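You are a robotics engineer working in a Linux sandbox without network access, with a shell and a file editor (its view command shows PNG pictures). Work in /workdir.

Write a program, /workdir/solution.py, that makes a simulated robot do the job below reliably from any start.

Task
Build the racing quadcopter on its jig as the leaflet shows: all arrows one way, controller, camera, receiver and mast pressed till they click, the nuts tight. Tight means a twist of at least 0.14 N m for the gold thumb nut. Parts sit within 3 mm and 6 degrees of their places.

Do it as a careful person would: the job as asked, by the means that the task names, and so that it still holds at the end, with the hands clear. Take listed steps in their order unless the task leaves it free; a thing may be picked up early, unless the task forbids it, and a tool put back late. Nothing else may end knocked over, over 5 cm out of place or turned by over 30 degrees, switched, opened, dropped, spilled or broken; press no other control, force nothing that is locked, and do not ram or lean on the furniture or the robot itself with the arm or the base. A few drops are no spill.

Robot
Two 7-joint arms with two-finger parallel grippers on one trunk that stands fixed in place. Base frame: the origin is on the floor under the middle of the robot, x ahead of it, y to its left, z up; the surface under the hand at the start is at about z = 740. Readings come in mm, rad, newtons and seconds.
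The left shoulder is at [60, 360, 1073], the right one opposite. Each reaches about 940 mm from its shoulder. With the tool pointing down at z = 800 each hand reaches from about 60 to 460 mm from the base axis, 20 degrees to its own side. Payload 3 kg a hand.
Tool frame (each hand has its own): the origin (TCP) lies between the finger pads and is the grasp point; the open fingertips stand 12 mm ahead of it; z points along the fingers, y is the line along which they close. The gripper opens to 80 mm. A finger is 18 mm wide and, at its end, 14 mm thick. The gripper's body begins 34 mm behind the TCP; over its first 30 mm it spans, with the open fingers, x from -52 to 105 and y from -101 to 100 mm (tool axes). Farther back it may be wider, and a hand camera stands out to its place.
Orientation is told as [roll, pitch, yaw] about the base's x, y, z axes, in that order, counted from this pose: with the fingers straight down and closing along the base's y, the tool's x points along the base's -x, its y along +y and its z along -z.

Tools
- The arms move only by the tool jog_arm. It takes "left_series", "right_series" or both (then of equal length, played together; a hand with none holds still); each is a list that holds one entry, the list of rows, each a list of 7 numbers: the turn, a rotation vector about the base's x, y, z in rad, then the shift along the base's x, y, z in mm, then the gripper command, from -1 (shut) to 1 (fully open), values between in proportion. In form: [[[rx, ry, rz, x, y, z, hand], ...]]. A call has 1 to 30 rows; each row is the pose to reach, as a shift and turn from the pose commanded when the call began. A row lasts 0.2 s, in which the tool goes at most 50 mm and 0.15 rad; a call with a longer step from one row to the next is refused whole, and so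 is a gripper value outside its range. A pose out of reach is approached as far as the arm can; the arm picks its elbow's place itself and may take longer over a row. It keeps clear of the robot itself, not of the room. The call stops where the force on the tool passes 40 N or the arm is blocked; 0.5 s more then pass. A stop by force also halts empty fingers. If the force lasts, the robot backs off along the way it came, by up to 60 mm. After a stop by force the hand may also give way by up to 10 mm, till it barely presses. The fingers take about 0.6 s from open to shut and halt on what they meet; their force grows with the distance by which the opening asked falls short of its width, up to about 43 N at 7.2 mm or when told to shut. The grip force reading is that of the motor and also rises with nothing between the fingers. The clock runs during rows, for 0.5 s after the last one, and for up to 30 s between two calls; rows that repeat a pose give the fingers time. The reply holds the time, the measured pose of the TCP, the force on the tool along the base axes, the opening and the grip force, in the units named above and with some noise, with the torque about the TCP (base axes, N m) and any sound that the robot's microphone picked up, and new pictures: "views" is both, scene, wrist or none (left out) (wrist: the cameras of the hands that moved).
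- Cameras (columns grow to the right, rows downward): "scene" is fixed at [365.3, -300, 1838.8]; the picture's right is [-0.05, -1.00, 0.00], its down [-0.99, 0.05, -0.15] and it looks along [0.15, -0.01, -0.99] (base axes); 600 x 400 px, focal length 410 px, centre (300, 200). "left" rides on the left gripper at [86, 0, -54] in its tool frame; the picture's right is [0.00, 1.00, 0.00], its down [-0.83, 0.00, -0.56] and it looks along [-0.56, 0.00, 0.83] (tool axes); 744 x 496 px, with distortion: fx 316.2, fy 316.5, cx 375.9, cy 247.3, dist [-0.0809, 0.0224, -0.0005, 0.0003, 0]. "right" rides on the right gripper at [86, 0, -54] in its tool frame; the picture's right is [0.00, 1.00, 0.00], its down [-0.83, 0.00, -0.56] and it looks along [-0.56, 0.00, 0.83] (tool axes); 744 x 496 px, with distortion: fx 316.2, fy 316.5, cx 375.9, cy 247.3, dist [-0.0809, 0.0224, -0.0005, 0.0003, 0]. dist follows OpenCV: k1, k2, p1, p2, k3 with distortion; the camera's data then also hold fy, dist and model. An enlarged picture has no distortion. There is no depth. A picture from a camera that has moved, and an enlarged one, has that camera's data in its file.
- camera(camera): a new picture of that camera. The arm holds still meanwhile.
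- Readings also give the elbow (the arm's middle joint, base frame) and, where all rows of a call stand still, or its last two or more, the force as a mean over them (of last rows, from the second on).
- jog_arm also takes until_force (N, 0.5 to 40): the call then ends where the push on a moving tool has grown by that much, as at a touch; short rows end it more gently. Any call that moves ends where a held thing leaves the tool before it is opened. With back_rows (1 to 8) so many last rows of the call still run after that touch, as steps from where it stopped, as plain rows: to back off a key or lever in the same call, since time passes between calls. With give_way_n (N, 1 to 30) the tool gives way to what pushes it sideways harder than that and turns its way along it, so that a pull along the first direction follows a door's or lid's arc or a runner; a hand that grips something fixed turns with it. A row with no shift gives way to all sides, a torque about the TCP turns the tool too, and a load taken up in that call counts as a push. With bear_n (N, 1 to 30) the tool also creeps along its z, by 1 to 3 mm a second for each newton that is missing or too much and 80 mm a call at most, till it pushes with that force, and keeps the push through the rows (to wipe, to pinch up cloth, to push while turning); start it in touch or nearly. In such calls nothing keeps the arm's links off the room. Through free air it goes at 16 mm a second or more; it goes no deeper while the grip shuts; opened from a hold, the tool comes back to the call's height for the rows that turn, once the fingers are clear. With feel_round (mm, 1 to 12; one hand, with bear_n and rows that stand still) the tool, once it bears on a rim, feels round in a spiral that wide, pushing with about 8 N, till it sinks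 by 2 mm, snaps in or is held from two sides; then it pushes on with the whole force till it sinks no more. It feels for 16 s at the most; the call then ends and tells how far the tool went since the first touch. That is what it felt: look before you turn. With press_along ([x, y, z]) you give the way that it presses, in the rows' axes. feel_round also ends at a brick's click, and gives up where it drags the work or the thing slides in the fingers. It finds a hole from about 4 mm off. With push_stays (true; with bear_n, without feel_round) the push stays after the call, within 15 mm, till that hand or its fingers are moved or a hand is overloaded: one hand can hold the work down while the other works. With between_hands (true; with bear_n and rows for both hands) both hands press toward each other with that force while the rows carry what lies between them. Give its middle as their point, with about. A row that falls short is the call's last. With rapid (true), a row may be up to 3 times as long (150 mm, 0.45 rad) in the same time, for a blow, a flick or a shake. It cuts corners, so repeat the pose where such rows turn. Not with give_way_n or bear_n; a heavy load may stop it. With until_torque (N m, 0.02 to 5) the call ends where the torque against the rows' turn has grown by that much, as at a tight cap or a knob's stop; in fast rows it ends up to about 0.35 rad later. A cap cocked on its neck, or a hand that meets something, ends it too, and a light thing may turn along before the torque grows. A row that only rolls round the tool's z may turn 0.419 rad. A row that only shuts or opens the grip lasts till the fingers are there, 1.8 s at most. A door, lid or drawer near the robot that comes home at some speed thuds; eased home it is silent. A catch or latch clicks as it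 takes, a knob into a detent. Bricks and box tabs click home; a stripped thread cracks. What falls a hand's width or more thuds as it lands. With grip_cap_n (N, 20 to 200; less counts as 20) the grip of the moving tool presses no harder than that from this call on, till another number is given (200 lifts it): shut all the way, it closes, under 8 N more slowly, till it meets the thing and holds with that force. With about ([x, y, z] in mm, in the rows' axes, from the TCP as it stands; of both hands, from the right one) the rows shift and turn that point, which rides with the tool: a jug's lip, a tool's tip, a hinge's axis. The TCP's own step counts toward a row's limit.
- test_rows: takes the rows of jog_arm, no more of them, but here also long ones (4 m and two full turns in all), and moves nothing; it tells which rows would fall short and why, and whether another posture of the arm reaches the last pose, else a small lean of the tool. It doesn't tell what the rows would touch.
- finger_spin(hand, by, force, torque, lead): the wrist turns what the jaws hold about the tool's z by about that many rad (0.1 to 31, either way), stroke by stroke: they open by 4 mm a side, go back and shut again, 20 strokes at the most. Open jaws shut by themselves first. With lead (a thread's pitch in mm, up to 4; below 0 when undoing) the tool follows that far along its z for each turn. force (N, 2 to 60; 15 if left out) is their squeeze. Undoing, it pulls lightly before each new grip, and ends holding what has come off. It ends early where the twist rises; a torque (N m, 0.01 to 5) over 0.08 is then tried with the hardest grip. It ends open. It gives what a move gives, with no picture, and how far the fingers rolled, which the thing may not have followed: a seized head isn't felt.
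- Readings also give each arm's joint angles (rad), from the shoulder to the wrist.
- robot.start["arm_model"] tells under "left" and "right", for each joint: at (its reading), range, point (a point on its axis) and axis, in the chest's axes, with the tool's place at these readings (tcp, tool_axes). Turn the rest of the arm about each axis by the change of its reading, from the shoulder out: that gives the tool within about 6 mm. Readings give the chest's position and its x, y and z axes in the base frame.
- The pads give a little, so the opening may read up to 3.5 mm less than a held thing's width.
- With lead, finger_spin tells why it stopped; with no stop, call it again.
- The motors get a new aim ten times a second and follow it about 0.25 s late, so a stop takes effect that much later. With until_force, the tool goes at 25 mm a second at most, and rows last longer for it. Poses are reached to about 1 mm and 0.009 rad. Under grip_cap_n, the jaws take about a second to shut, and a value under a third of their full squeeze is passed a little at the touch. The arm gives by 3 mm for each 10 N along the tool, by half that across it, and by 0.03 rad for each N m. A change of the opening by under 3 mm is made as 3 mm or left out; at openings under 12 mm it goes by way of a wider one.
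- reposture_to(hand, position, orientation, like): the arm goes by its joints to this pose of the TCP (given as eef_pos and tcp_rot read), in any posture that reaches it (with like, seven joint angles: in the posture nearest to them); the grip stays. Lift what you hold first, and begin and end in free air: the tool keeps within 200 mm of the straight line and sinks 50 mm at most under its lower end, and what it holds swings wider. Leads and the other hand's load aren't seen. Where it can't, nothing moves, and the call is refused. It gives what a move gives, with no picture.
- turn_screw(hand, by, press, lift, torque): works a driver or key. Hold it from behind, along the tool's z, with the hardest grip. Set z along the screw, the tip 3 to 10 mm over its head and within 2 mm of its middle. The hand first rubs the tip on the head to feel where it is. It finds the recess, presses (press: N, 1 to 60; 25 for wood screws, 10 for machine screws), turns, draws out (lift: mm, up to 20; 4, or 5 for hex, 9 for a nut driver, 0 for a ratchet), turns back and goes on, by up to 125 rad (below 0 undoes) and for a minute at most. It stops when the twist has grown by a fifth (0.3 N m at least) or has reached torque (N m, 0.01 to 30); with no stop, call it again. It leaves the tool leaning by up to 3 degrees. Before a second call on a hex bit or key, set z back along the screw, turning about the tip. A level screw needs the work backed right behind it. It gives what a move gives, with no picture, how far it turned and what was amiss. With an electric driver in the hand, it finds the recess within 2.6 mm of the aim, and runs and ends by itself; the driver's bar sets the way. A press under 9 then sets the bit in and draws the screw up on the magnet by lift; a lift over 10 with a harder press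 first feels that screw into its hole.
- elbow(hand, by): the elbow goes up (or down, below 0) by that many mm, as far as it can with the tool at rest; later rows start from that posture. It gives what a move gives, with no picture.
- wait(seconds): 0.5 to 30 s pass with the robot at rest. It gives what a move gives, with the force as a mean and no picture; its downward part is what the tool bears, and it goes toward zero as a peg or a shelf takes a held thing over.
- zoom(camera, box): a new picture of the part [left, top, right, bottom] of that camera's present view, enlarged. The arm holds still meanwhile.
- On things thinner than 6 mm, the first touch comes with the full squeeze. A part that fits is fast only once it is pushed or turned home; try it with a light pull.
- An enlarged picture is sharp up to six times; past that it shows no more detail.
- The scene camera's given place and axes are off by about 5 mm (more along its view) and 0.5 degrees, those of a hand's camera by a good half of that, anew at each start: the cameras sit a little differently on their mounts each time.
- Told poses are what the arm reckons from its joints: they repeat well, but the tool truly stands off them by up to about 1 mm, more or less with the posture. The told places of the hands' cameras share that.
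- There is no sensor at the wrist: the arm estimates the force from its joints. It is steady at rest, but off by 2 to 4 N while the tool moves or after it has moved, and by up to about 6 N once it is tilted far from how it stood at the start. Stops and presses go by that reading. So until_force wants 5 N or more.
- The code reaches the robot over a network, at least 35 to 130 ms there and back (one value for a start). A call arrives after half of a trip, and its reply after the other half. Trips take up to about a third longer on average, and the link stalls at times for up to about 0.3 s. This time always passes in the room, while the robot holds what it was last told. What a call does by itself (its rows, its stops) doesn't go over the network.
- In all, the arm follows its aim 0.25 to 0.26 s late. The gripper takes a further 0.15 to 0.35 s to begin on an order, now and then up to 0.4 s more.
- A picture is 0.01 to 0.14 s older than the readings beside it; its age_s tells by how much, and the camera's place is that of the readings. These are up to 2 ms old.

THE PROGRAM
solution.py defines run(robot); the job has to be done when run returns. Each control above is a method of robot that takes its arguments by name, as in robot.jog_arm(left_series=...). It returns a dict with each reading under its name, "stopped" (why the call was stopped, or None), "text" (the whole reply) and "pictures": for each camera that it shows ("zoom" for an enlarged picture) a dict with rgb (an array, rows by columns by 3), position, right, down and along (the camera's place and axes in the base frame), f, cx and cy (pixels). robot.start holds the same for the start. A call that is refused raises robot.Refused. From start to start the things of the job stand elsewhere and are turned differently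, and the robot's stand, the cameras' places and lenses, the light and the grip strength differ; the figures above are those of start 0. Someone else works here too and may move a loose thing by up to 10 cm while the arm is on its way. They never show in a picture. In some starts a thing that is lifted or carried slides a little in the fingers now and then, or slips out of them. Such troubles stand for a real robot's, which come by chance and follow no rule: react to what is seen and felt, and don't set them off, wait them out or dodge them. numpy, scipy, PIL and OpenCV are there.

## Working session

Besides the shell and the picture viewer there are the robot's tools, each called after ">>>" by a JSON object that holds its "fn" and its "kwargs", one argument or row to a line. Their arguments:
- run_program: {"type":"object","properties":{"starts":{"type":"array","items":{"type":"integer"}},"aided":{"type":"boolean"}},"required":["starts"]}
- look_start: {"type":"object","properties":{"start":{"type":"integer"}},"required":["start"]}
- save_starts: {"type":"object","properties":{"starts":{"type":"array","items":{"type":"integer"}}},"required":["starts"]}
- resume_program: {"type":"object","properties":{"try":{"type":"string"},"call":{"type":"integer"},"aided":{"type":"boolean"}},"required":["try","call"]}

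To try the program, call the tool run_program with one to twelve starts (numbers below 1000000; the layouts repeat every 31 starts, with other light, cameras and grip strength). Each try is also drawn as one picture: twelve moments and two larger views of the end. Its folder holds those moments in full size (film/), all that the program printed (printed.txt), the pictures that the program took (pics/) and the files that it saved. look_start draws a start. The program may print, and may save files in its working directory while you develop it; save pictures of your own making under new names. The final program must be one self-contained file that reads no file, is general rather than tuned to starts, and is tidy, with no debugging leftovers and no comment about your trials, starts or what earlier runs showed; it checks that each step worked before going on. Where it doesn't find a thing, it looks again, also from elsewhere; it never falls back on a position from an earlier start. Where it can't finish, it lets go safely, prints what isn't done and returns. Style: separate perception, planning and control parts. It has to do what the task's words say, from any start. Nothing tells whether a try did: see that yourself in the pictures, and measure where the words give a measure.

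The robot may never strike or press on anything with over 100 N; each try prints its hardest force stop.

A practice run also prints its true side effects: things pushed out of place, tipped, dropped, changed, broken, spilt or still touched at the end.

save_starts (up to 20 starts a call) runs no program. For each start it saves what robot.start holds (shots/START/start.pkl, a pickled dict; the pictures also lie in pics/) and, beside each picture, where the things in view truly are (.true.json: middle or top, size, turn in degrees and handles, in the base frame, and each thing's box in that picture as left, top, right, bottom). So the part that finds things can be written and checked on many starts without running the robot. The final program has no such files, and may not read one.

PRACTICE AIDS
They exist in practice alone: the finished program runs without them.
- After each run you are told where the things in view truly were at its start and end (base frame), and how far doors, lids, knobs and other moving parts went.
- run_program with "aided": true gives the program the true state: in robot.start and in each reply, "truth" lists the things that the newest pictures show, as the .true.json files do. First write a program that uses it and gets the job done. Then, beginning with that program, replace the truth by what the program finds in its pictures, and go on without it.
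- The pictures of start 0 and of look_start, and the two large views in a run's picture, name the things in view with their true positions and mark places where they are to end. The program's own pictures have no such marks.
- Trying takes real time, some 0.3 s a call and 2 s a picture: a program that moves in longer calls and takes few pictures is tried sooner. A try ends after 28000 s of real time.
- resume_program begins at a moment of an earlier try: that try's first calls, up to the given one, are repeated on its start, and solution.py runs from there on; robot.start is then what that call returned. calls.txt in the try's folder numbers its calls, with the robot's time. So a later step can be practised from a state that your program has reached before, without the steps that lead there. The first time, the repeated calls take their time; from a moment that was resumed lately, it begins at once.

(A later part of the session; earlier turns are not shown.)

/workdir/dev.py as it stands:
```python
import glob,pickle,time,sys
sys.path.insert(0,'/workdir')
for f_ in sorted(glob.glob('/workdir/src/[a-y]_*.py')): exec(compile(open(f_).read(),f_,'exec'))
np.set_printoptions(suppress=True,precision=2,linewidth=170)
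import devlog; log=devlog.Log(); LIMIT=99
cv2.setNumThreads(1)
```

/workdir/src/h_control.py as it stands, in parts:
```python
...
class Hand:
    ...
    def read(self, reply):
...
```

```bash
cd /workdir && cat src/d_detect.py
```

```text
# =====================================================================================
# Perception, part 2: finding things by their colours and edges
# =====================================================================================

HUES = {"red": (-20, 10, 0.45, 2), "orange": (11, 28, 0.36, 2), "wood": (27, 43, 0.26, 0.6),
        "yellow": (32, 62, 0.58, 2), "green": (105, 170, 0.3, 2), "blue": (200, 245, 0.4, 2),
        "purple": (250, 325, 0.2, 2)}  # the range of hue and of saturation, where the table counts as neutral
COLOURS = list(HUES) + ["black", "white", "grey"]
KEY_COLOURS = {"bottom plate": ("black",), "top plate": ("black",), "deck plate": ("orange", "black")}
HALF_TURN = [turn(z=np.pi)]
TWINS = {"jig": HALF_TURN, "bottom plate": HALF_TURN, "deck plate": HALF_TURN, "top plate": HALF_TURN,
         "controller": [turn(z=k * np.pi / 2) for k in (1, 2, 3)], "camera": [turn(x=np.pi)]}
Found = namedtuple("Found", "kind pose score")


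def ramp(values, low, high):
    return np.clip((values - low) / (high - low), 0, 1)


def table_colour(pictures):
    """The colour that the table has for one camera: the commonest of the pale, even ones."""
    pixels = np.vstack([cv2.resize(rgb, None, fx=0.125, fy=0.125, interpolation=cv2.INTER_AREA)[:42].reshape(-1, 3)
                        for rgb in pictures]).astype(float) + 1
    tints = np.log(pixels[:, [0, 2]] / pixels[:, [1]])
    pale = (norm(tints) < 0.4) & (pixels[:, 1] > 0.5 * np.median(pixels[:, 1]))
    pixels, tints = pixels[pale], tints[pale]
    trials = tints[::max(1, len(tints) // 200)]
    support = (norm(tints[None] - trials[:, None]) < 0.03).sum(1) * np.exp(3 * (trials[:, 1] - trials[:, 0]))
    return np.median(pixels[norm(tints - trials[support.argmax()]) < 0.04], axis=0)


def colour_maps(view):
    """For each of the colours, how well each pixel agrees with it, from 0 to 255."""
    if "colours" not in view.cache:
        balanced = cv2.GaussianBlur(view.rgb.astype(np.float32), (0, 0), 0.6) / view.neutral.astype(np.float32)
        hue, saturation, value = cv2.split(cv2.cvtColor(balanced, cv2.COLOR_RGB2HSV))
        hue = np.where(hue > 335, hue - 360, hue)
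        small, pale = (cv2.resize(a, None, fx=0.125, fy=0.125, interpolation=cv2.INTER_AREA) for a in (value, saturation))
        light = np.ones_like(small)
        for blur in (9, 5):
            table = ((pale < 0.13) & (small > 0.6 * light) & (small < 1.3 * light)).astype(np.float32)
            total, count = (cv2.GaussianBlur(a, (0, 0), blur) for a in (small * table, table))
            light = (total + 0.05 * light) / (count + 0.05)
        value = value / cv2.resize(light, value.shape[::-1])
        tinted = ramp(value * saturation, 0.08, 0.2)
        saturation = saturation + 0.5 * ramp(value, 1.5, 1.9) * ramp(hue, 40, 45) * ramp(saturation, 0.2, 0.3)  # gleams
        maps = [ramp(hue, low - 3, low + 2) * ramp(hue, high + 3, high - 2) * ramp(saturation, least - 0.08, least + 0.06)
                * ramp(saturation, most + 0.06, most - 0.06) * tinted for low, high, least, most in HUES.values()]
        neutral = ramp(saturation, 0.26, 0.16)
        black, white = ramp(value, 0.68, 0.5) * ramp(value * saturation, 0.42, 0.28), ramp(value, 1.12, 1.35) * neutral
        maps += [black, white, neutral * (1 - black) * (1 - white)]
        view.cache["colours"] = (255 * np.array(maps)).astype(np.uint8)
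    return view.cache["colours"]


class Pattern:
    """Points of a thing that lies in one of its rests, with the colours that should and should not show there."""

    def __init__(self, kind, rest):
        self.kind, self.shape, self.rest = kind, SHAPES[kind], rest
        pitch = max(0.5, self.shape.radius / 150)
        first, top, owner, foot = self.shape.relief(rest, pitch)
        names = np.array([COLOURS.index(colour) if colour else -2 for colour in self.shape.colours] + [-1])
        labels = names[owner].astype(np.int32)
        for colour, mark in self.shape.marks if rest[2, 2] > 0.9 else []:
            corners = np.round(apply(rest, mark)[:, 1::-1] / pitch - first[::-1]).astype(np.int32)
            cv2.fillPoly(labels, [corners], COLOURS.index(colour) if colour else -2)
        random = np.random.default_rng(0)
        areas = {label: (labels == label).sum() * pitch ** 2 for label in np.unique(labels) if label >= 0}
        self.main = max(areas, key=areas.get)
        self.area = areas[self.main]
        groups = []
        for label, area in areas.items():
            depth = distance_transform_edt(labels == label) * pitch
            least = min(max(1.5, pitch), 0.55 * depth.max())
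            cells = random.permutation(np.argwhere(depth >= least))[:16]
            if label == self.main:
                inside = distance_transform_edt(owner >= 0) * pitch
                cells = np.vstack([cells, random.permutation(np.argwhere((depth >= least) & (inside < least + 2.5)))[:26]])
            high, low = top[tuple(cells.T)], foot[tuple(cells.T)]
            sunk = random.random(len(cells)) * (high - low) * (len(areas) == 1)
            groups.append((np.c_[(cells + first) * pitch, high - sunk], label, True, area ** 0.3))
        if COLOURS[self.main] != "grey":
            padded = np.pad(owner < 0, 16, constant_values=True)
            gap, nearest = distance_transform_edt(padded, return_indices=True)
            cells = random.permutation(np.argwhere(np.abs(gap * pitch - max(4.5, 3 * pitch)) < pitch))[:36]
            beside = tuple(nearest[:, cells[:, 0], cells[:, 1]] - 16)
            groups.append((np.c_[(cells - 16 + first) * pitch, (top[beside] + foot[beside]) / 2], self.main, False,
                           self.area ** 0.3))
        self.points = apply(inverse(rest), np.vstack([group[0] for group in groups]))
        member = np.repeat(np.arange(len(groups)), [len(group[0]) for group in groups])
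        self.colours, self.wanted, powers = (np.array([group[k] for group in groups]) for k in (1, 2, 3))
        self.colours, self.wanted, self.powers = self.colours[member], self.wanted[member], powers / powers.sum()
        self.groups = (member[:, None] == np.arange(len(groups))).astype(np.float32)
        keys = [COLOURS.index(name) for name in KEY_COLOURS.get(kind, ())]
        self.keys = {key: areas[key] for key in keys if key in areas} or {self.main: self.area}

    def scores(self, poses, views):
        """How well the colours agree with the pictures, for each of many poses."""
        points = placed(poses, self.points)
        total, count = np.zeros((2,) + points.shape[:2], np.float32)
        for view in views:
            rows, columns, shown = view.cells(points)
            total += colour_maps(view)[self.colours, rows, columns] * shown
            count += shown
        agree = np.where(self.wanted, total / 255, count - total / 255)
        doubt = 0.08 * self.groups.sum(0)
        shares = (agree @ self.groups + 0.3 * doubt) / (count @ self.groups + doubt)
        return np.exp(np.log(0.05 + 0.95 * shares) @ self.powers)

    def guesses(self, view, level, random, within):
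        """For each patch of a key colour in the picture, the pose on that level that suits it best."""
        guesses = []
        for key, area in self.keys.items():
            patches = ((colour_maps(view)[key] > 110) & view.unhidden()).astype(np.uint8)
            count, labels, stats, middles = cv2.connectedComponentsWithStats(patches)
            anchors = apply(self.rest, self.points[(self.colours == key) & self.wanted])
            for index in range(1, count):
                left, top, width, height, size = stats[index]
                place = view.on_level(middles[index], level)[0] if size > 5 else None
                size = size / view.scale(place) ** 2 / area if size > 5 and within(place) else 0
                if not 0.12 < size < 25:
                    continue
                pixels = np.argwhere(labels[top:top + height, left:left + width] == index)[:, ::-1] + [left, top]
                trials = int((120 + 14 * min(self.shape.radius, 130)) * np.clip(size, 0.7, 3))
                anchor = anchors[random.integers(len(anchors), size=trials)]
                spins = Rotation.from_rotvec(random.uniform(-np.pi, np.pi, (trials, 1)) * UP)
                poses = np.tile(np.eye(4), (trials, 1, 1))
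                poses[:, :3, :3] = spins.as_matrix()
                poses[:, :3, 3] = view.on_level(pixels[random.integers(len(pixels), size=trials)],
                                                level + anchor[:, 2]) - spins.apply(anchor)
                poses = poses @ self.rest
                scores = self.scores(poses, [view])
                for _ in range(1 + (size > 1.5) + (size > 3)):
                    best = scores.argmax()
                    guesses.append((scores[best], poses[best], view))
                    scores = scores * (norm((poses - poses[best])[:, :3] @ np.r_[self.shape.middle, 1]) > self.shape.radius)
        return guesses


@functools.cache
def patterns(kind):
    return [Pattern(kind, rest) for rest in rests(kind)]


def climb(pattern, pose, views, spreads, random, rounds=6, trials=130):
    """Improves a rough pose by rounds of random steps; spreads holds typical steps. None if the colours are wrong."""
    shape, best = pattern.shape, 0.0
    for number in range(rounds):
        steps = random.standard_normal((trials, len(spreads))) @ spreads
        steps[0] = 0
        poses = stepped(shape, pose, steps)
        scores = pattern.scores(poses, views)
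        if number == 2:
            if best < 0.45:
                return None
            edge_scores = edge_scorer(shape, pose, views, 110)
        if number >= 2:
            scores = scores * (0.25 + edge_scores(poses, 2.5 if number < rounds - 2 else 1.3))
        order = np.argsort(-scores)[:trials // 8]
        pose, best = poses[order[0]], scores[order[0]]
        spreads = np.vstack([(steps[order] - steps[order].mean(0)) / np.sqrt(len(order)) * 0.9, 0.45 * spreads])
    return pose


def judge(pattern, pose, views):
    """From 0 to 1, how well colours and edges together bear out that the thing lies there."""
    edges = edge_scorer(pattern.shape, pose, views, 220)(pose[None], 0.5)[0]
    return float(pattern.scores(pose[None], views)[0] * np.sqrt(edges))


def best_views(shape, pose, views, most=4):
    """The views that show the thing largest."""
    middle = apply(pose, shape.middle)
    points = apply(pose, shape.points[::max(1, len(shape.points) // 30)])
    merits = np.array([view.sees(points).mean() ** 2 * view.scale(middle) / norm(view.eye - middle) for view in views])
    return [views[k] for k in np.argsort(-merits)[:most] if merits[k] > 0.1 * merits.max()]


def arrow_match(shape, pose, views):
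    """How well the pictures agree with the thing's arrow near where this pose puts it, from 0 to 1."""
    mark = shape.marks[0][1]
    middle, length = (mark.min(0) + mark.max(0)) / 2, np.ptp(mark[:, 0])
    points = middle + grid((0.7 * length, length / 12), (0.5 * length, length / 12), 0, 0, 0, 0)[:, :3]
    inside = np.array([cv2.pointPolygonTest(mark[:, :2].astype(np.float32), point[:2], False) > 0 for point in points])
    points = apply(pose, points + grid((4, 1), (1, 1), 0, 0, 0, 0)[:, None, :3])
    expected, total = unit(inside - inside.mean()), np.zeros(len(points))
    for view in views:
        rows, columns, shown = view.cells(points)
        tones = view.tones(0.8)[rows, columns]
        tones = tones - tones.mean(1, keepdims=True)
        total += shown.all(1) * norm(expected @ tones) / (norm(tones.reshape(len(tones), -1)) + 0.2)
    return total.max() / len(views)


def right_way_round(pattern, pose, views, spreads, reaches):
    """Of this pose and those that the thing's outline can hardly tell from it, the right one."""
    shape = pattern.shape
    twins = [pose @ shift(*shape.middle) @ twin @ shift(*-shape.middle) for twin in TWINS.get(pattern.kind, [])]
    if twins and shape.marks and shape.marks[0][0] and pose[2, 2] > 0.5:
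        best = int(np.argmax([arrow_match(shape, candidate, views) for candidate in [pose] + twins]))
        return refine(shape, twins[best - 1], views, spreads, (3,) + reaches, 200).pose if best else pose
    twins = [refine(shape, twin, views, spreads, reaches, 200).pose for twin in twins if abs(twin[2, 2]) < 0.5]
    return max([pose] + twins, key=lambda candidate: judge(pattern, candidate, views)) if twins else pose


def pin_down(pattern, pose, source, views, level, random, loose=True):
    """From a guess in one view to the best fit in all of them: flat on the level, or raised and tilted if loose."""
    shape, best = pattern.shape, Found(pattern.kind, pose, 0.0)
    views = best_views(shape, pose, views)
    ray = source.eye - apply(pose, shape.middle)
    wide, tilt, reaches = 1.5 + shape.radius / 25, 0.12 if shape.radius > 50 else 0.03, (2.5, 1.5, 1)
    for raised in (0, 1) if loose else (0,):
        if not views or (best.score > 0.7 and shape.radius < 50):
            break
        spreads = np.diag([wide, wide, 0, raised * tilt, raised * tilt, 0.04 + 2.5 / shape.radius])
        spreads[2, :3] = raised * 7 * ray / ray[2]
        rough = climb(pattern, moved(pose, 0.8 * spreads[2]), views, spreads, random, rounds=6 + 3 * raised)
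        if rough is None or not -5 < apply(rough, shape.corners)[:, 2].min() - level < 75:
            continue
        bounds = [2, 2, 2, tilt, tilt, 0.1] if raised else [2, 2, 0.3, 0.002, 0.002, 0.1]
        fit = refine(shape, rough, views, bounds, reaches, 200).pose
        fit = right_way_round(pattern, fit, views, bounds, reaches)
        score = judge(pattern, fit, views)
        if score > best.score + 0.015:
            best = Found(pattern.kind, fit, score)
    return best


def overlap(kind, pose, other_kind, other_pose):
    """Whether two things in these poses would take up much of the same room."""
    pair = sorted([(SHAPES[kind], pose), (SHAPES[other_kind], other_pose)], key=lambda entry: entry[0].radius)
    (small, small_pose), (large, large_pose) = pair
    if norm(apply(small_pose, small.middle) - apply(large_pose, large.middle)) > small.radius + large.radius:
        return False
    back = inverse(large_pose) @ small_pose
    if small.radius > 0.7 * large.radius and norm(apply(back, small.middle) - large.middle) < min(small.radius * 0.6, 16):
        return True
    near = np.mean(large.gaps(apply(back, small.points[::max(1, len(small.points) // 60)])) < 2)
    return near > (0.3 if small.radius > 0.6 * large.radius else 0.6)


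def find(kind, count, views, level, known=(), poses=slice(0, 1), within=lambda place: True):
    """Up to so many things of a kind, best first, that are none of the known ones. poses picks the rests to try."""
    random = np.random.default_rng(len(known))
    shape = SHAPES[kind]
    guesses = [(score, pose, view, pattern) for pattern in patterns(kind)[poses] for view in views
               for score, pose, view in pattern.guesses(view, level, random, within) if score > 0.4]
    guesses.sort(key=lambda guess: -guess[0])
    found, tried = [], []
    for score, pose, view, pattern in guesses:
        middle = apply(pose, shape.middle)
        repeats = sum(other is pattern and norm(middle - place) < 8 + shape.radius / 3 for other, place in tried)
        sure = [entry for entry in found if entry.score > 0.6]
        if len(tried) > 8 + 6 * count or (len(sure) >= count and score < 0.7):
            break
        if (repeats >= 1 + (not any(overlap(kind, pose, kind, entry.pose) for entry in sure))
                or not within(middle) or any(overlap(kind, pose, t.kind, t.pose) for t in known)):
            continue
        tried.append((pattern, middle))
        found.append(pin_down(pattern, pose, view, views, level, random))
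    chosen = []
    for entry in sorted(found, key=lambda entry: -entry.score):
        if not any(overlap(kind, entry.pose, other.kind, other.pose) for other in chosen + list(known)):
            chosen.append(entry)
    return chosen[:count]


def find_wooden(kind, views, level, centre, known=()):
    """A wooden fixture within some 500 mm of the centre: its outline is laid over a plan of where wood shows."""
    shape, pattern, pitch = SHAPES[kind], patterns(kind)[0], 4.0
    places = np.stack(np.mgrid[-450:450:pitch, -600:600:pitch], -1) + centre[:2]
    total, count = np.zeros((2,) + places.shape[:2], np.float32)
    for view in views:
        rows, columns, shown = view.cells(np.dstack([places, np.full(places.shape[:2], level + 6)]))
        total += shown * colour_maps(view)[pattern.main, rows, columns] / 255
        count += shown
    plan = (2 * total - count) / np.maximum(count, 1)
    for thing in known:
        plan[thing.heights(places, 0) > 0] = -0.5
    half = int(shape.radius / pitch) + 5
    first, _, owner, _ = shape.relief(shift(half * pitch, half * pitch), pitch)
    wood, body = np.zeros((2, 2 * half + 1, 2 * half + 1), np.float32)
    for layer, cells in ((wood, np.array(shape.colours + [None])[owner] == "wood"), (body, owner >= 0)):
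        layer[tuple((np.argwhere(cells) + first).T)] = 1
    ring = cv2.dilate(body, np.ones((7, 7), np.uint8)) - wood
    stencil, peaks = 0.6 * wood / wood.sum() - 0.4 * ring / ring.sum(), []
    for yaw in np.arange(0, 180, 2.0):
        turned = cv2.warpAffine(stencil, cv2.getRotationMatrix2D((half, half), yaw, 1), stencil.shape)
        match = cv2.filter2D(plan, -1, turned, borderType=cv2.BORDER_CONSTANT)
        peaks.append((match.max(), *places[np.unravel_index(match.argmax(), match.shape)], yaw * DEG))
    _, x, y, yaw = max(peaks)
    pose, bounds = flat(x, y, level, yaw), [2, 2, 0.3, 0.002, 0.002, 0.02]
    views = best_views(shape, pose, views)
    if not views:
        return Found(kind, pose, 0.0)
    pose = best_step(shape, pose, views, grid((8, 2), (8, 2), 0, 0, 0, (0.05, 0.0125)), 1.5)[0]
    pose = right_way_round(pattern, refine(shape, pose, views, bounds, (3, 2, 1.5), 300).pose, views, bounds, (2, 1.5))
    return Found(kind, pose, max(peaks)[0])


def slid_home(entry, views, way, extent):
    """A long thing that shows only in part, slid along that way of its own until its ends fit too."""
    pattern = patterns(entry.kind)[0]
    steps = np.outer(np.arange(-extent, extent, 1.5), np.r_[entry.pose[:3, :3] @ way, 0, 0, 0])
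    poses = stepped(pattern.shape, entry.pose, steps)
    corners = pattern.shape.solids[0].corners
    side = corners[corners @ way == (corners @ way).max()]
    spots = np.random.default_rng(0).dirichlet(np.ones(len(side)), 40) @ side * [1, 1, 0.4]
    spots = np.vstack([spots, spots - 2 * np.outer(spots @ way, way)])
    outward, scores = np.sign(spots @ way)[:, None] * way * 3.5, np.zeros(len(poses))
    for view in views:
        (rows, columns, shown), (far_rows, far_columns, far_shown) = (
            view.cells(placed(poses, spots + sign * outward)) for sign in (-1, 1))
        colour = colour_maps(view)[pattern.main]
        scores += (shown * far_shown * (colour[rows, columns] / 255 - colour[far_rows, far_columns] / 255)).sum(1)
    scores = np.maximum(scores, 1) * pattern.scores(poses, views) ** 2
    pose = refine(pattern.shape, poses[scores.argmax()], views, [2, 2, 0.3, 0.002, 0.002, 0.02], (3, 2, 1.5), 300).pose
    return Found(entry.kind, pose, judge(pattern, pose, views))


def find_leaflets(views, jig):
    """The leaflets, which stand behind the jig and face the robot."""
    pattern, random, found = patterns("leaflet")[0], np.random.default_rng(0), []
    behind = flat(*jig[:3, 3] + [220, 200, 0], wrap(2 * yaw_of(jig) + np.pi) / 2)
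    poses = stepped(pattern.shape, behind, grid((100, 7), (800, 9), 0, 0, 0, (0.05, 0.05)))
    scores = np.concatenate([pattern.scores(part, views) for part in np.array_split(poses, 20)])
    for _ in range(2):
        best = pin_down(pattern, poses[scores.argmax()], views[0], views, jig[2, 3], random, False)
        found.append(max(best, slid_home(best, views, np.array(ACROSS), 260), key=lambda entry: entry.score))
        scores = scores * (np.abs(poses[:, 1, 3] - found[-1].pose[1, 3]) > 420)
    return [entry for entry in found if entry.score > 0.4]


def find_table_edge(views, jig, heading):
    """The long straight edge of the table that lies that way from the jig: (outward direction, distance, score)."""
    best = (None, None, 0.0)
    for angle in heading + np.arange(-0.08, 0.081, 0.008):
        out, along = np.array([np.cos(angle), np.sin(angle), 0]), np.array([-np.sin(angle), np.cos(angle), 0])
        offsets = np.arange(200, 720, 2.0)
        points = jig[:3, 3] + offsets[:, None, None] * out + np.arange(-500, 500, 20.0)[:, None] * along
        total, count = np.zeros((2, len(offsets)))
        for view in views:
            rows, columns, shown = view.cells(points)
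            way = np.gradient(view.project(points[::16]), axis=1).repeat(16, 0)[:len(offsets)]
            direction = np.round(np.arctan2(-way[..., 0], way[..., 1]) * 8 / np.pi).astype(int) % 8
            total += (view.edge_maps(1)[direction, rows, columns] * shown).sum(1) / 255
            count += shown.sum(1)
        scores = total / (count + 12)
        if scores.max() > best[2]:
            best = out, offsets[scores.argmax()] + out @ jig[:3, 3], scores.max()
    return best


def foreign_pixels(view, things):
    """Where the picture shows neither bare table nor one of the things."""
    edgy = cv2.dilate(view.edge_maps(1).max(0), np.ones((3, 3), np.uint8)) > 150
    odd = cv2.morphologyEx(((colour_maps(view)[COLOURS.index("grey")] < 128) | edgy).astype(np.uint8),
                           cv2.MORPH_CLOSE, np.ones((7, 7), np.uint8))
    known = cv2.dilate(view.covered([(thing.shape, thing.pose) for thing in things]), np.ones((17, 17), np.uint8))
    return (odd > 0) & (known == 0)


def clutter_heights(views, things, places, level):
    """How high above the table something unknown may reach over each place; not a number where no view shows it."""
    foreign = [foreign_pixels(view, things) for view in views]
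    heights, standing = np.zeros(len(places)), np.ones(len(places), bool)
    for low, high in itertools.pairwise((0, 10, 20, 35, 50, 70, 100)):
        seen, free = np.zeros((2, len(places)), bool)
        for view, pixels in zip(views, foreign):
            rows, columns, shown = view.cells(at_height(places, level + low))
            seen |= shown
            free |= shown & ~pixels[rows, columns]
        heights[~seen & (low == 0)] = np.nan
        standing &= seen & ~free
        heights[standing] = high
    return heights
```

```bash
cd /workdir && ls runs | tail -30; ls runs/012_start34 runs/012_start34/film; cat solution.py; ls shots/9 shots/9/pics; ls start0 start0/pics
```

```text
004_start4
005_start4
006_start4
007_start4
007_start9
008_start33
008_start40
008_start41
008_start42
008_start47
008_start49
008_start51
008_start61
009_start33
009_start40
009_start42
009_start47
010_start32
010_start34
011_start31
011_start32
011_start33
011_start34
011_start35
011_start36
011_start37
011_start38
011_start39
011_start40
012_start34
runs/012_start34:
calls.txt
calls_log.txt
film
film.png
log.txt
pics
printed.txt
solution.py
v001.pkl
v002.pkl
v003.pkl
v004.pkl
v005.pkl
v006.pkl
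v007.pkl
v008.pkl
v009.pkl
v010.pkl
world.pkl

runs/012_start34/film:
00_0s.png
01_6s.png
02_12s.png
03_19s.png
04_24s.png
05_30s.png
06_30s.png
07_45s.png
08_63s.png
09_68s.png
10_75s.png
11_79s.png
exec(open('/workdir/dev.py').read())
def tr(name):
    return [(t['centre'],t['yaw'],t['tilt']) for t in log.truth if name in t['name']]
def run(robot):
    job=Job(robot); job.survey(); h=job.right; w=job.world
    print('walls',w.walls)
    edge=w.walls[0][1]+4
    T=turn(z=-np.pi/2)@turn(y=-50*DEG)@TOOL_DOWN; T[:3,3]=(420,-edge+70,880); h.opening=20
    print(job.travel(h,T),T[:3,2]); h.hold_still(3); f0=h.force
    h.creep(shift(y=-35)@T,4,until_force=5)
    print(h.creep(shift(y=-105)@T,1.2,until_force=5)); h.hold_still(3)
    print('tip',apply(h.pose,finger_points(20))[:,1].min(),'palm',apply(h.pose,PALM_POINTS)[:,1].min(),h.force-f0,'edge',edge)
    h.go(T)
    for kind,name,press,tilt,spin in (('power board','power',2.0,35,0),('camera','camera',1.5,25,90),('controller','controller',3.0,10,0)):
        t=w.loose(kind)[0]; h.opening=0
        T=turn(y=-tilt*DEG)@turn(z=spin*DEG)@TOOL_DOWN
        pts=apply(T,finger_points(0)); low=pts[pts[:,2]<pts[:,2].min()+.2].mean(0)
        top=np.r_[t.middle[:2],t.high[2]]; T[:3,3]=top-low
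        if not job.travel(h,raised(T,45)): print('no way',kind); continue
        h.look(); print(kind,tr(name)); h.creep(raised(T,4),4,until_force=8); h.hold_still(2); f0=h.force
        h.creep(raised(T,-press),1.5); h.hold_still(2); print(' pressed',h.force-f0,h.pose[2,3]-T[2,3])
        way=np.array([-25,30,0.]) if kind!='controller' else np.array([-40,0,0.])
        h.jog([np.r_[way*k/12,0,0,0] for k in range(1,13)]); print(' dragged',h.force-f0,h.pose[:3,3]-T[:3,3])
        h.go(raised(h.pose,45)); h.look(); print(' ',tr(name))
shots/9:
pics
start.pkl

shots/9/pics:
000_left.json
000_left.png
000_left.true.json
000_right.json
000_right.png
000_right.true.json
000_scene.json
000_scene.png
000_scene.true.json
start0:
pics

start0/pics:
000_left.json
000_left.png
000_right.json
000_right.png
000_scene.json
000_scene.png
```

View /workdir/runs/012_start34/film.png

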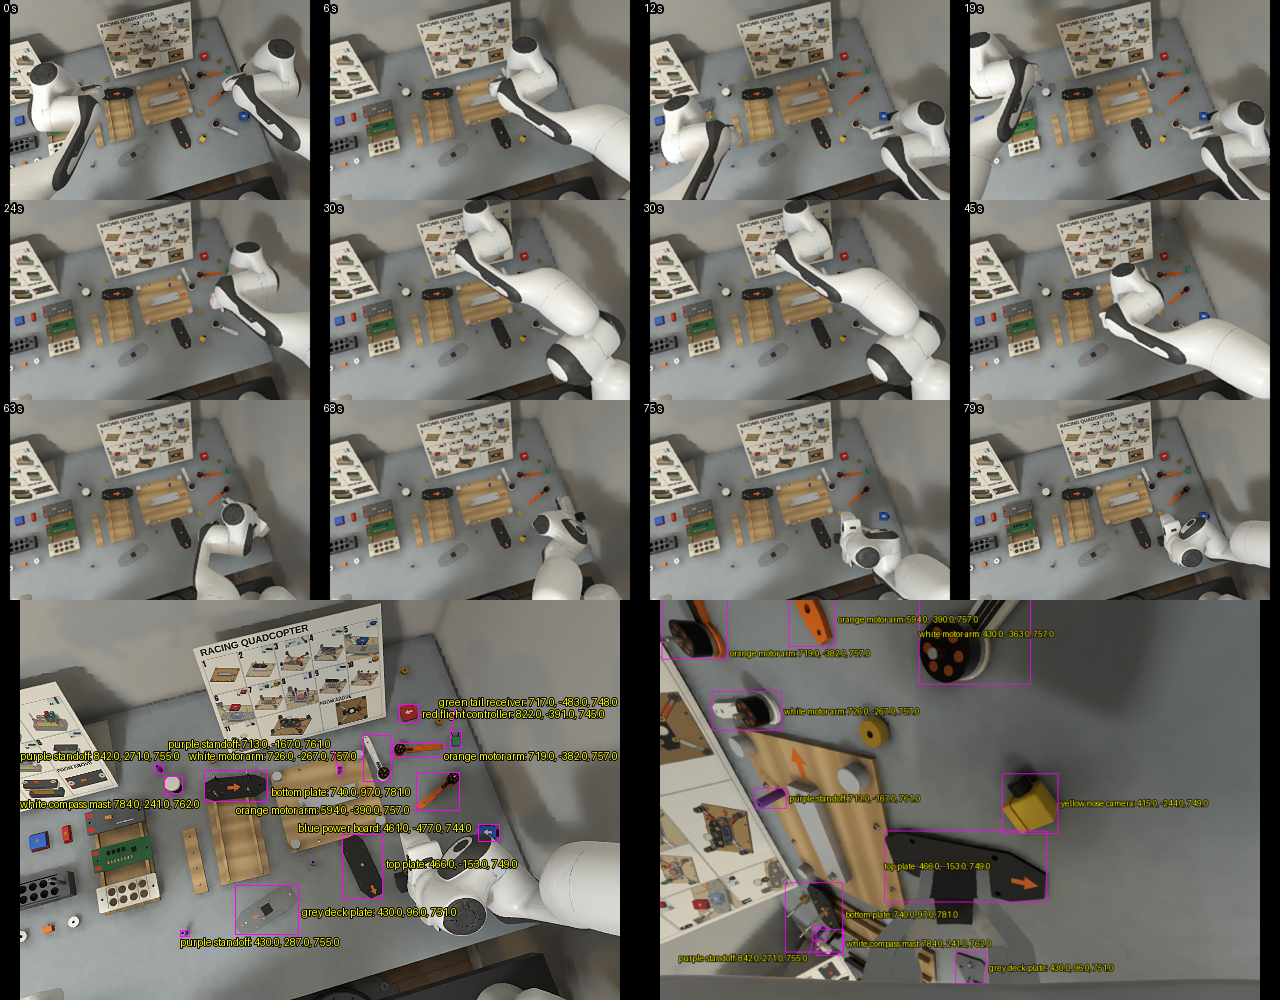

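```bash
cd /workdir && tail -40 runs/012_start34/calls_log.txt | cut -c1-260; cat runs/012_start34/printed.txt
```

```text
  33.5 found peg strip [590. 232.] 0 0.89
  33.5 found orange arm [ 718. -383.  757.] 0.79 0
  33.5 found orange arm [ 594. -390.  757.] 0.76 0
  33.5 found white arm [ 429. -364.  756.] 0.82 0
  33.5 found white arm [ 725. -267.  757.] 0.78 0
  33.5 found mast [784. 240. 762.] 0.7 0
  33.5 found power board [ 461. -477.  744.] 0.76 0
  33.5 found controller [ 821. -391.  745.] 0.71 0
  33.5 found receiver [ 716. -483.  748.] 0.74 0
  33.5 found camera [ 415. -244.  749.] 0.76 90
  33.5 found standoff [ 712. -167.  761.] 0.75 0
  33.5 found standoff [430. 287. 755.] 0.75 0
  33.5 found standoff [504. -41. 755.] 0.73 0
  33.5 found standoff [842. 271. 755.] 0.72 0
  33.5 found nut [ 533. -270.  746.] 0.87 3
  33.5 found nut [832. 136. 746.] 0.87 0
  33.5 found nut [ 774. -459.  746.] 0.86 0
  33.5 found nut [ 942. -420.  746.] 0.82 0
  33.5 missing Counter() [('jig', array([ 649., -120.,  752.])), ('leaflet', array([912., 618., 873.])), ('leaflet', array([ 912., -121.,  873.])), ('rack', array([641., 118., 747.])), ('peg strip', array([590., 232., 748.]))] [(array([ 0., -1.,  0.]), np.floa
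  33.5 travel right no route [ 420. -472.  880.]
   jog right n=3 last=[ 0.   0.   0.   0.   0.   0.  -0.5] {}
   -> 44.7 r [483.6 -93.1 996.7] F[ 1.  -1.4 -1.4] w20.5 q[0.25 0.44]   {'right_mean force': [0.99, -1.36, -1.42]}
   jog right n=30 last=[  -1.     -1.01   -1.33  -63.6  -413.72 -116.7    -0.5 ] {'until_force': 5}
   -> 48.1 r [ 475.4 -151.7  980.1] F[ 1.6  0.2 -0.5] w20.5 q[0.21 0.63] stopped in row 5 (right hand): the force on the tool changed by as much as was asked; the commanded pose now lies on the row's line, as far along as the tool got  {'stopped in row 5 (righ
   jog right n=30 last=[  -0.86   -0.86   -1.14  -55.4  -425.12 -100.1    -0.5 ] {'until_force': 5}
   -> 62.5 r [ 439.9 -416.1  917.7] F[ 0.  1. -2.] w20.5 q[-1.6   0.62] stopped in row 20 (right hand): the force on the tool changed by as much as was asked; the commanded pose now lies on the row's line, as far along as the tool got  {'stopped in row 20 (rig
   jog right n=3 last=[ 0.   0.   0.   0.   0.   0.  -0.5] {}
   -> 63.8 r [ 439.7 -415.9  917.8] F[ 1.5  0.8 -2. ] w20.5 q[-1.6   0.62]   {'right_mean force': [1.2, 0.74, -2.06]}
   jog right n=6 last=[ -0.32  -0.32  -0.43 -19.7  -55.92 -37.8   -0.5 ] {}
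   -> 65.6 r [ 420.8 -472.5  880.4] F[ 1.   2.2 -0.3] w20.5 q[-1.28  1.19]   
   -> 67.7 r [ 420.6 -472.3  880.4] F[ 0.5  2.2 -1. ] w20.5 q[-1.51  2.07]  ['right hand out of reach, approached as far as the arm can: row 1'] {'right hand out of reach, approached as far as the arm can': 'row 1'}
  67.7 travel right no route [ 459. -479.  807.]
   -> 68.7 r [ 420.5 -472.2  880.5] F[ 0.3  2.2 -1. ] w20.5 q[-1.51  2.06]  ['right hand out of reach, approached as far as the arm can: row 1'] {'right hand out of reach, approached as far as the arm can': 'row 1'}
   jog right n=23 last=[ -0.41   1.15   2.52   5.46 246.1    0.    -1.  ] {}
   -> 74.6 r [ 425.9 -225.6  880. ] F[ 0.4  1.4 -0.1] w0.0 q[-1.92  0.08]   
   jog right n=6 last=[ -0.05  -0.02   0.18  -3.62 -18.79 -59.45  -1.  ] {}
   -> 77.6 r [ 423.5 -246.8  831.5] F[-0.4  0.6 -0.4] w0.0 q[-2.02  0.49] stopped in row 6 (right hand): the arm was blocked (forearm on something outside); the commanded pose is now the measured one ['the right forearm leant on something, up to 32 N', 'stops 
  77.6 travel right stopped in row 6 (right hand): the arm was blocked (forearm on something outside); the commanded pose is now the measured one [ 422. -244.  821.]
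   -> 78.7 r [ 423.2 -246.3  831.8] F[-0.2  1.4 -1. ] w0.0 q[-2.21  0.58]  ['right hand out of reach, approached as far as the arm can: row 1', 'stops so far: 1'] {'right hand out of reach, approached as far as the arm can': 'row 1', 'stops so far': 1}
  78.7 travel right no route [ 825. -394.  808.]
walls [(array([ 0., -1.,  0.]), np.float64(537.8249653294982)), (array([ 1., -0.,  0.]), np.float64(1027.4885078209295))]
34 travel right no route [ 420. -472.  880.]
False [ 0.   -0.77 -0.64]
stopped in row 20 (right hand): the force on the tool changed by as much as was asked; the commanded pose now lies on the row's line, as far along as the tool got
tip -438.08711900210915 palm -458.58427218192116 [ 0.5  2.2 -0.6] edge 541.8249653294982
68 travel right no route [ 459. -479.  807.]
no way power board
78 travel right stopped in row 6 (right hand): the arm was blocked (forearm on something outside); the commanded pose is now the measured one [ 422. -244.  821.]
no way camera
79 travel right no route [ 825. -394.  808.]
no way controller
```

```bash
cd /workdir && cp -r src bak/src_ctx5_start && ls worlds && (timeout 550 python3 tmp/mock.py 0 1 2 3 > tmp/m1.txt 2>&1 & timeout 550 python3 tmp/mock.py 4 6 7 8 9 > tmp/m2.txt 2>&1; wait); cut -c1-220 tmp/m1.txt | uniq | head -50; cut -c1-220 tmp/m2.txt | uniq | head -50
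```

```text
0.pkl
1.pkl
10.pkl
11.pkl
16.pkl
18.pkl
2.pkl
20.pkl
3.pkl
30.pkl
4.pkl
6.pkl
7.pkl
8.pkl
9.pkl
== 0
   ! travel left no route [392. 130. 803.]
   ! blocked receiver [ 514. -683.  748.] None
   ! lost receiver [ 514. -683.  748.]
   FAILED search receiver 8
   bottom plate:l>/40 orange arm:r>/15 power board:r>/28 sim 277 cpu 9
== 1
   ! blocked camera [ 652. -490.  749.] None
   ! lost camera [ 652. -490.  749.]
   FAILED search camera 9
   deck plate:l> standoff:r> bottom plate:l> orange arm:r>/15 power board:r>/26 receiver:r>/28 sim 378 cpu 14
== 2
   ! blocked power board [ 916. -491.  744.] None
   ! lost power board [ 916. -491.  744.]
   FAILED search power board 6
   bottom plate:l> deck plate:r>/17 sim 214 cpu 7
== 3
   ! travel right no route [ 380. -380.  990.]
   FAILED the right arm finds no way back 5
   top plate:r> standoff:r> bottom plate:l> white arm:r> sim 217 cpu 11
== 4
   FAILED the power board does not go onto its place 6
   top plate:r> standoff:r> orange arm:r>/15 white arm:r>/28 deck plate:r>/9 power board:r>/15 power board:r>/15 power board:r>/15 power board:r>/15 power board:r>/15 power board:r>/15 power board:r>/15 power board:r>/15
== 6
   ! blocked power board [ 903. -405.  744.] None
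   ! lost power board [ 903. -405.  744.]
   FAILED search power board 6
   deck plate:r> standoff:r> bottom plate:l> sim 225 cpu 9
== 7
   ! blocked power board [ 900. -459.  744.] None
   ! lost power board [ 900. -459.  744.]
   FAILED search power board 6
   standoff:r> bottom plate:l> orange arm:r>/15 white arm:r>/15 sim 231 cpu 10
== 8
   FAILED the bottom plate does not go onto its place 0
   top plate:r> standoff:r> bottom plate:r> bottom plate:r>/15 bottom plate:r>/15 bottom plate:r>/15 bottom plate:r>/15 bottom plate:r>/15 bottom plate:r>/15 bottom plate:r>/15 bottom plate:r>/15 bottom plate:r>/15 botto
== 9
   ! blocked receiver [ 526. -571.  746.] None
   ! lost receiver [ 526. -571.  746.]
   FAILED search receiver 8
   top plate:r> bottom plate:l> power board:r> controller:r>/15 sim 300 cpu 9
```

```bash
cd /workdir && cat > solution.py <<'EOF'
exec(open('/workdir/dev.py').read())
LIMIT=9
EOF
```

```text
(no output)
```

>>> {"fn": "run_program", "kwargs": {
  "starts": [32,35],
  "aided": true
}}

```text
start 32: the program ran to its end; ended at 207 s after 145 calls; force stops 1, the hardest at 40 N; side effects: none; picture: runs/013_start32/film.png
truly, at the start (base frame, mm): bottom plate middle [825.0, 179.0, 770.0], turned 144.0 degrees; orange motor arm middle [359.0, -214.0, 757.0], turned -55.0 degrees; orange motor arm middle [464.0, -323.0, 757.0], turned -80.0 degrees; white motor arm middle [561.0, -378.0, 757.0], turned -90.0 degrees; white motor arm middle [661.0, -405.0, 757.0], turned 32.0 degrees; grey deck plate middle [578.0, -121.0, 757.0], turned 81.0 degrees; blue power board middle [401.0, -439.0, 744.0], turned -81.0 degrees; purple standoff middle [664.0, -33.0, 761.0], turned -117.0 degrees; purple standoff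 middle [599.0, 277.0, 755.0], turned -172.0 degrees; purple standoff middle [466.0, -28.0, 755.0], turned -2.0 degrees; purple standoff middle [773.0, 25.0, 755.0], turned 172.0 degrees; top plate middle [435.0, 260.0, 746.0], turned 129.0 degrees; red flight controller middle [796.0, -397.0, 745.0], turned -171.0 degrees; yellow nose camera middle [652.0, -489.0, 749.0], turned -28.0 degrees; green tail receiver middle [761.0, -289.0, 748.0], turned 29.0 degrees; white compass mast middle [703.0, 280.0, 762.0], turned 96.0 degrees
truly, at the end (base frame, mm): bottom plate middle [825.0, 179.0, 770.0], turned 144.0 degrees; orange motor arm middle [359.0, -214.0, 757.0], turned -55.0 degrees; orange motor arm middle [464.0, -323.0, 757.0], turned -80.0 degrees; white motor arm middle [561.0, -378.0, 757.0], turned -90.0 degrees; white motor arm middle [661.0, -405.0, 757.0], turned 32.0 degrees; grey deck plate middle [577.0, -122.0, 757.0], turned 81.0 degrees; blue power board middle [401.0, -439.0, 744.0], turned -81.0 degrees; purple standoff middle [475.0, -95.0, 755.0], turned -117.0 degrees; purple standoff middle [599.0, 277.0, 755.0], turned -172.0 degrees; purple standoff middle [466.0, -28.0, 755.0], turned -2.0 degrees; purple standoff middle [773.0, 25.0, 755.0], turned 172.0 degrees; top plate middle [435.0, 260.0, 746.0], turned 129.0 degrees; red flight controller middle [796.0, -397.0, 745.0], turned -171.0 degrees; yellow nose camera middle [652.0, -489.0, 749.0], turned -28.0 degrees; green tail receiver middle [761.0, -289.0, 748.0], turned 29.0 degrees; white compass mast middle [703.0, 280.0, 762.0], turned 96.0 degrees
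63 lost deck plate [ 575. -138.  739.]
98 lost deck plate [ 752. -126.  754.]
112 lost deck plate [ 778. -120.  766.]
119 blocked deck plate [ 782. -112.  761.] None
119 lost deck plate [ 782. -112.  761.]
128 blocked deck plate [777. -99. 776.] None
128 lost deck plate [777. -99. 776.]
137 blocked deck plate [ 781. -151.  765.] None
137 lost deck plate [ 781. -151.  765.]
146 blocked deck plate [ 776. -100.  754.] None
146 lost deck plate [ 776. -100.  754.]
161 lost deck plate [ 779. -115.  769.]
174 lost deck plate [ 778. -107.  775.]
181 blocked deck plate [ 781. -109.  765.] None
181 lost deck plate [ 781. -109.  765.]
196 lost deck plate [ 779. -147.  771.]
Stopped: the jig cannot be cleared. Not fitted: bottom plate, orange arm, orange arm, white arm, white arm, deck plate, power board, controller, receiver, camera, standoff, standoff, standoff, standoff, top plate, nut, nut, nut, nut, mast.

start 35: the program ran to its end; ended at 401 s after 301 calls; force stops 1, the hardest at 40 N; side effects: none; picture: runs/013_start35/film.png
truly, at the start (base frame, mm): bottom plate middle [478.0, -3.0, 766.0], turned -88.0 degrees; orange motor arm middle [651.0, -376.0, 757.0], turned -89.0 degrees; orange motor arm middle [361.0, -248.0, 757.0], turned -45.0 degrees; white motor arm middle [839.0, -435.0, 757.0], turned -87.0 degrees; white motor arm middle [742.0, -364.0, 757.0], turned -60.0 degrees; grey deck plate middle [515.0, 199.0, 761.0], turned -166.0 degrees; blue power board middle [370.0, -402.0, 744.0], turned -13.0 degrees; purple standoff middle [673.0, 287.0, 755.0], turned -105.0 degrees; purple standoff middle [832.0, 199.0, 755.0], turned 99.0 degrees; purple standoff middle [781.0, 208.0, 755.0], turned 43.0 degrees; purple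 standoff middle [616.0, -141.0, 761.0], turned -114.0 degrees; top plate middle [669.0, 60.0, 760.0], turned 83.0 degrees; red flight controller middle [588.0, -332.0, 745.0], turned -179.0 degrees; yellow nose camera middle [436.0, -503.0, 749.0], turned 149.0 degrees; green tail receiver middle [483.0, -438.0, 748.0], turned -106.0 degrees; white compass mast middle [737.0, 268.0, 762.0], turned -112.0 degrees
truly, at the end (base frame, mm): bottom plate middle [650.0, -123.0, 784.0], turned -90.0 degrees; orange motor arm middle [705.0, -192.0, 778.0], turned -45.0 degrees; orange motor arm middle [596.0, -192.0, 778.0], turned -135.0 degrees; white motor arm middle [839.0, -435.0, 757.0], turned -87.0 degrees; white motor arm middle [704.0, -48.0, 778.0], turned 45.0 degrees; grey deck plate middle [515.0, 199.0, 761.0], turned -166.0 degrees; blue power board middle [370.0, -402.0, 744.0], turned -13.0 degrees; purple standoff middle [673.0, 287.0, 755.0], turned -105.0 degrees; purple standoff middle [832.0, 199.0, 755.0], turned 99.0 degrees; purple standoff middle [781.0, 208.0, 755.0], turned 43.0 degrees; purple standoff middle [404.0, -166.0, 755.0], turned -114.0 degrees; top plate middle [485.0, -330.0, 746.0], turned -67.0 degrees; red flight controller middle [588.0, -332.0, 745.0], turned -179.0 degrees; yellow nose camera middle [436.0, -503.0, 749.0], turned 149.0 degrees; green tail receiver middle [483.0, -438.0, 748.0], turned -106.0 degrees; white compass mast middle [737.0, 268.0, 762.0], turned -112.0 degrees
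132 lost orange arm [ 650. -377.  740.]
266 lost white arm [ 838. -435.  757.]
275 lost white arm [ 838. -435.  757.]
283 lost white arm [ 838. -436.  756.]
292 lost white arm [ 837. -436.  757.]
337 lost white arm [ 838. -436.  757.]
346 lost white arm [ 838. -435.  756.]
354 lost white arm [ 838. -435.  756.]
362 lost white arm [ 838. -435.  756.]
370 lost white arm [ 838. -435.  756.]
378 lost white arm [ 838. -436.  756.]
386 lost white arm [ 838. -436.  756.]
394 lost white arm [ 838. -436.  756.]
Stopped: the white arm does not go onto its place. Not fitted: white arm, deck plate, power board, controller, receiver, camera, standoff, standoff, standoff, standoff, top plate, nut, nut, nut, nut, mast.
```

```bash
cd /workdir && grep -v "view\|found" runs/013_start35/log.txt | cut -c1-200 | sed -n 5,90p
```

```text
  34.3 missing Counter() [('jig', array([ 650., -120.,  752.])), ('leaflet', array([913., 589., 873.])), ('leaflet', array([ 912., -121.,  873.])), ('rack', array([650., 115., 747.])), ('peg strip', a
  48.6   close top plate 0.95 0.23 5.7
  48.6 inspect top plate 0.79 [-0.35  1.24  0.4  -0.17 -0.34 -0.07]
  48.6 take top plate right relay (0, 0, 1.5) 0.36 [668.6   57.67 765.7 ] 6 83
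  56.9 gripped 57.2 58
  59.0   held top plate 0.9 [-0.88 -0.06  0.25  0.19  0.25 -0.37] 0.9 [-0.89 -0.06  0.27  0.2   0.24 -0.37]
  59.0 set down top plate [ 483.77 -328.02  739.51] 0
  65.9   held top plate 0.93 [ 0.01 -0.02  0.01  0.11  0.02  0.01] 0.93 [ 0.01 -0.02  0.02  0.11  0.02  0.01]
  74.7   close standoff 0.94 0.94 0.3
  74.7 inspect standoff 0.76 [ 0.02  0.51 -0.58  0.54  0.12  1.24]
  74.7 take standoff right relay (0, 0, 24) 0.0 [ 615.95 -140.86  776.5 ] 0 -69
  81.9 gripped 10.9 12
  83.9   held standoff 0.95 [-0.34  0.01 -0.15  0.13 -0.07  0.01] 0.95 [-0.29  0.   -0.2   0.14 -0.13  0.02]
  83.9 set down standoff [ 404.74 -165.32  739.51] 0
  86.0   held standoff 0.94 [-0.06  0.04  0.06 -0.07 -0.03 -0.01] 0.94 [-0.1   0.04  0.09 -0.09 -0.   -0.08]
  99.2   close bottom plate 0.9 0.9 0.0
  99.2 inspect bottom plate 0.8 [-0.33  0.96  0.25  0.    0.    0.03]
  99.2 take bottom plate right direct (0, 0, 1.5) 0.35 [477.5   -0.62 751.81] 0 92
 105.9 gripped 57.2 58
 107.9   held bottom plate 0.89 [ 1.1  -0.05 -0.01  0.    0.11 -0.16] 0.89 [ 1.11 -0.04 -0.01 -0.    0.11 -0.16]
 113.1   held bottom plate 0.92 [-0.01 -0.   -0.03  0.05 -0.03  0.  ] 0.92 [-0.01 -0.   -0.03  0.05 -0.02  0.  ]
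 113.1   build 0.92 [-0.05  0.5  -0.05  0.02 -0.03 -0.02]
 115.7   aligned [-0.07 -0.07  0.21  0.41 -0.14 -0.4 ]
 117.3   probed [-0.17  0.13 -3.79 -0.28  0.26  0.06] [-0.6 -0.1  0.2] None
 118.3   down [ 0.33  0.23 -0.09  0.12 -0.08  0.06] [-2.4 -0.1  4.6] None
 121.1 SEATED bottom plate
 124.6   close orange arm 0.87 0.87 0.0
 124.6 inspect orange arm 0.85 [-0.16  0.48 -0.02  0.    0.   -0.05]
 124.6   close controller 0.97 0.97 0.1
 124.6 take orange arm right direct (46, 0, 2.5) 0.23 [ 651.1  -376.77  751.81] 0 91
 130.4 gripped 15.6 15.4
 132.4 lost orange arm [ 650. -377.  740.]
 139.8 stock ['orange arm'] gone []
 145.1   close orange arm 0.85 0.85 0.2
 145.1 inspect orange arm 0.86 [ 0.41 -0.06 -0.01 -0.    0.   -0.17]
 145.1   close white arm 0.89 0.9 0.3
 145.1 take orange arm right direct (46, 0, 2.5) 0.22 [ 649.02 -373.44  751.81] 0 -91
 152.8 gripped 14.3 15.4
 154.8   held orange arm 0.81 [-0.12  0.26 -0.02  0.02  0.03  0.36] 0.81 [-0.12  0.26 -0.01  0.07  0.01  0.37]
 158.6   held orange arm 0.81 [ 0.09 -0.02 -0.   -0.01 -0.04 -0.02] 0.81 [ 0.1  -0.02 -0.03 -0.05 -0.04 -0.02]
 158.6   build 0.87 [ 0.24  0.06 -0.1   0.    0.03 -0.  ]
 161.4   aligned [ 0.   -0.6   1.91  0.1  -0.15  0.08]
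 163.2   probed [-0.4   0.4  -4.69  0.15 -0.19  0.19] [-1.1  0.1  0.4] None
 166.9   down [ 0.5   0.5   0.31 -0.22  0.17 -0.15] [-3.1  1.1  6.2] None
 169.6 SEATED orange arm
 174.9   close orange arm 0.86 0.88 0.3
 174.9 inspect orange arm 0.84 [0.03 0.27 0.09 0.   0.01 0.  ]
 174.9 take orange arm right relay (46, 0, 2.5) 0.84 [ 363.95 -251.76  753.  ] 15 -46
 181.2 gripped 14.0 15.4
 183.2   held orange arm 0.8 [-0.05 -0.02  0.07  0.05 -0.21 -0.02] 0.81 [-0.04 -0.04  0.05  0.35 -0.21  0.08]
 183.2 set down orange arm [403.05  16.98 739.51] 15
 187.2   held orange arm 0.81 [-0.01  0.02 -0.14  0.    0.06  0.08] 0.8 [ 0.05  0.02 -0.33  0.01  0.19  0.08]
 200.3   close orange arm 0.86 0.86 0.0
 200.3 inspect orange arm 0.85 [-0.55 -0.17  0.02  0.    0.   -0.02]
 200.3 take orange arm right direct (46, 0, 2.5) 0.22 [434.71 -16.03 751.81] 0 134
 207.7 gripped 14.3 15.4
 209.7   held orange arm 0.85 [ 0.44 -0.25 -0.05  0.03  0.02  0.31] 0.84 [ 0.45 -0.26 -0.06  0.03  0.02  0.32]
 214.7   held orange arm 0.86 [ 0.11  0.07 -0.06  0.07  0.02 -0.07] 0.86 [ 0.11  0.07 -0.07  0.14  0.02 -0.08]
 214.7   build 0.81 [-0.2  -0.04  0.23 -0.14 -0.02 -0.03]
 217.3   aligned [ 0.14  0.35  0.88 -0.15  0.02 -0.14]
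 218.9   probed [ 0.34 -0.35 -4.42  0.33  0.1  -0.14] [-0.6  0.   1.5] None
 222.7   down [ 0.04 -0.15 -0.22  0.01 -0.38 -0.02] [-1.4  0.1  4.9] None
 225.3 SEATED orange arm
 231.4   close white arm 0.88 0.9 0.2
 231.4 inspect white arm 0.71 [-0.14  0.15 -0.03  0.01  0.    0.06]
 231.4 take white arm right direct (30, 0, 2.5) 0.73 [ 734.45 -351.16  751.81] 0 -60
 238.9 gripped 14.8 15.8
 240.8   held white arm 0.73 [-0.16  0.31 -0.12  0.06 -0.07  0.68] 0.73 [-0.16  0.3  -0.24  0.4  -0.36  0.69]
 248.1   held white arm 0.77 [ 0.06 -0.07 -0.08 -0.01 -0.08 -0.14] 0.77 [ 0.17 -0.07 -0.25  0.13 -0.03 -0.13]
 248.1   build 0.86 [-0.07  0.11  0.22  0.01 -0.04 -0.06]
 250.8   aligned [-0.02 -0.51  0.85  0.08 -0.21 -0.28]
 252.3   probed [ 0.18  0.89 -3.55 -0.16  0.27 -0.28] [-0.7 -0.8  0. ] None
 256.3   down [ 0.48  0.39 -0.25  0.08 -0.21  0.23] [-1.5 -0.3  4.2] None
 258.7 SEATED white arm
 266.1   close white arm 0.86 0.86 0.2
 266.1 inspect white arm 0.43 [ 0.37 -0.21 -0.    0.    0.    0.06]
 266.1 lost white arm [ 838. -435.  757.]
 270.8 stock ['white arm'] gone []
 274.7   close white arm 0.86 0.85 0.2
 274.7 inspect white arm 0.41 [ 0.41 -0.18  0.05  0.    0.   -0.2 ]
 274.7 lost white arm [ 838. -435.  757.]
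 279.2 stock ['white arm'] gone []
 283.1   close white arm 0.86 0.86 0.2
 283.1 inspect white arm 0.44 [ 0.29  0.31  0.05  0.    0.   -0.14]
 283.1 lost white arm [ 838. -436.  756.]
 287.9 stock ['white arm'] gone []
```

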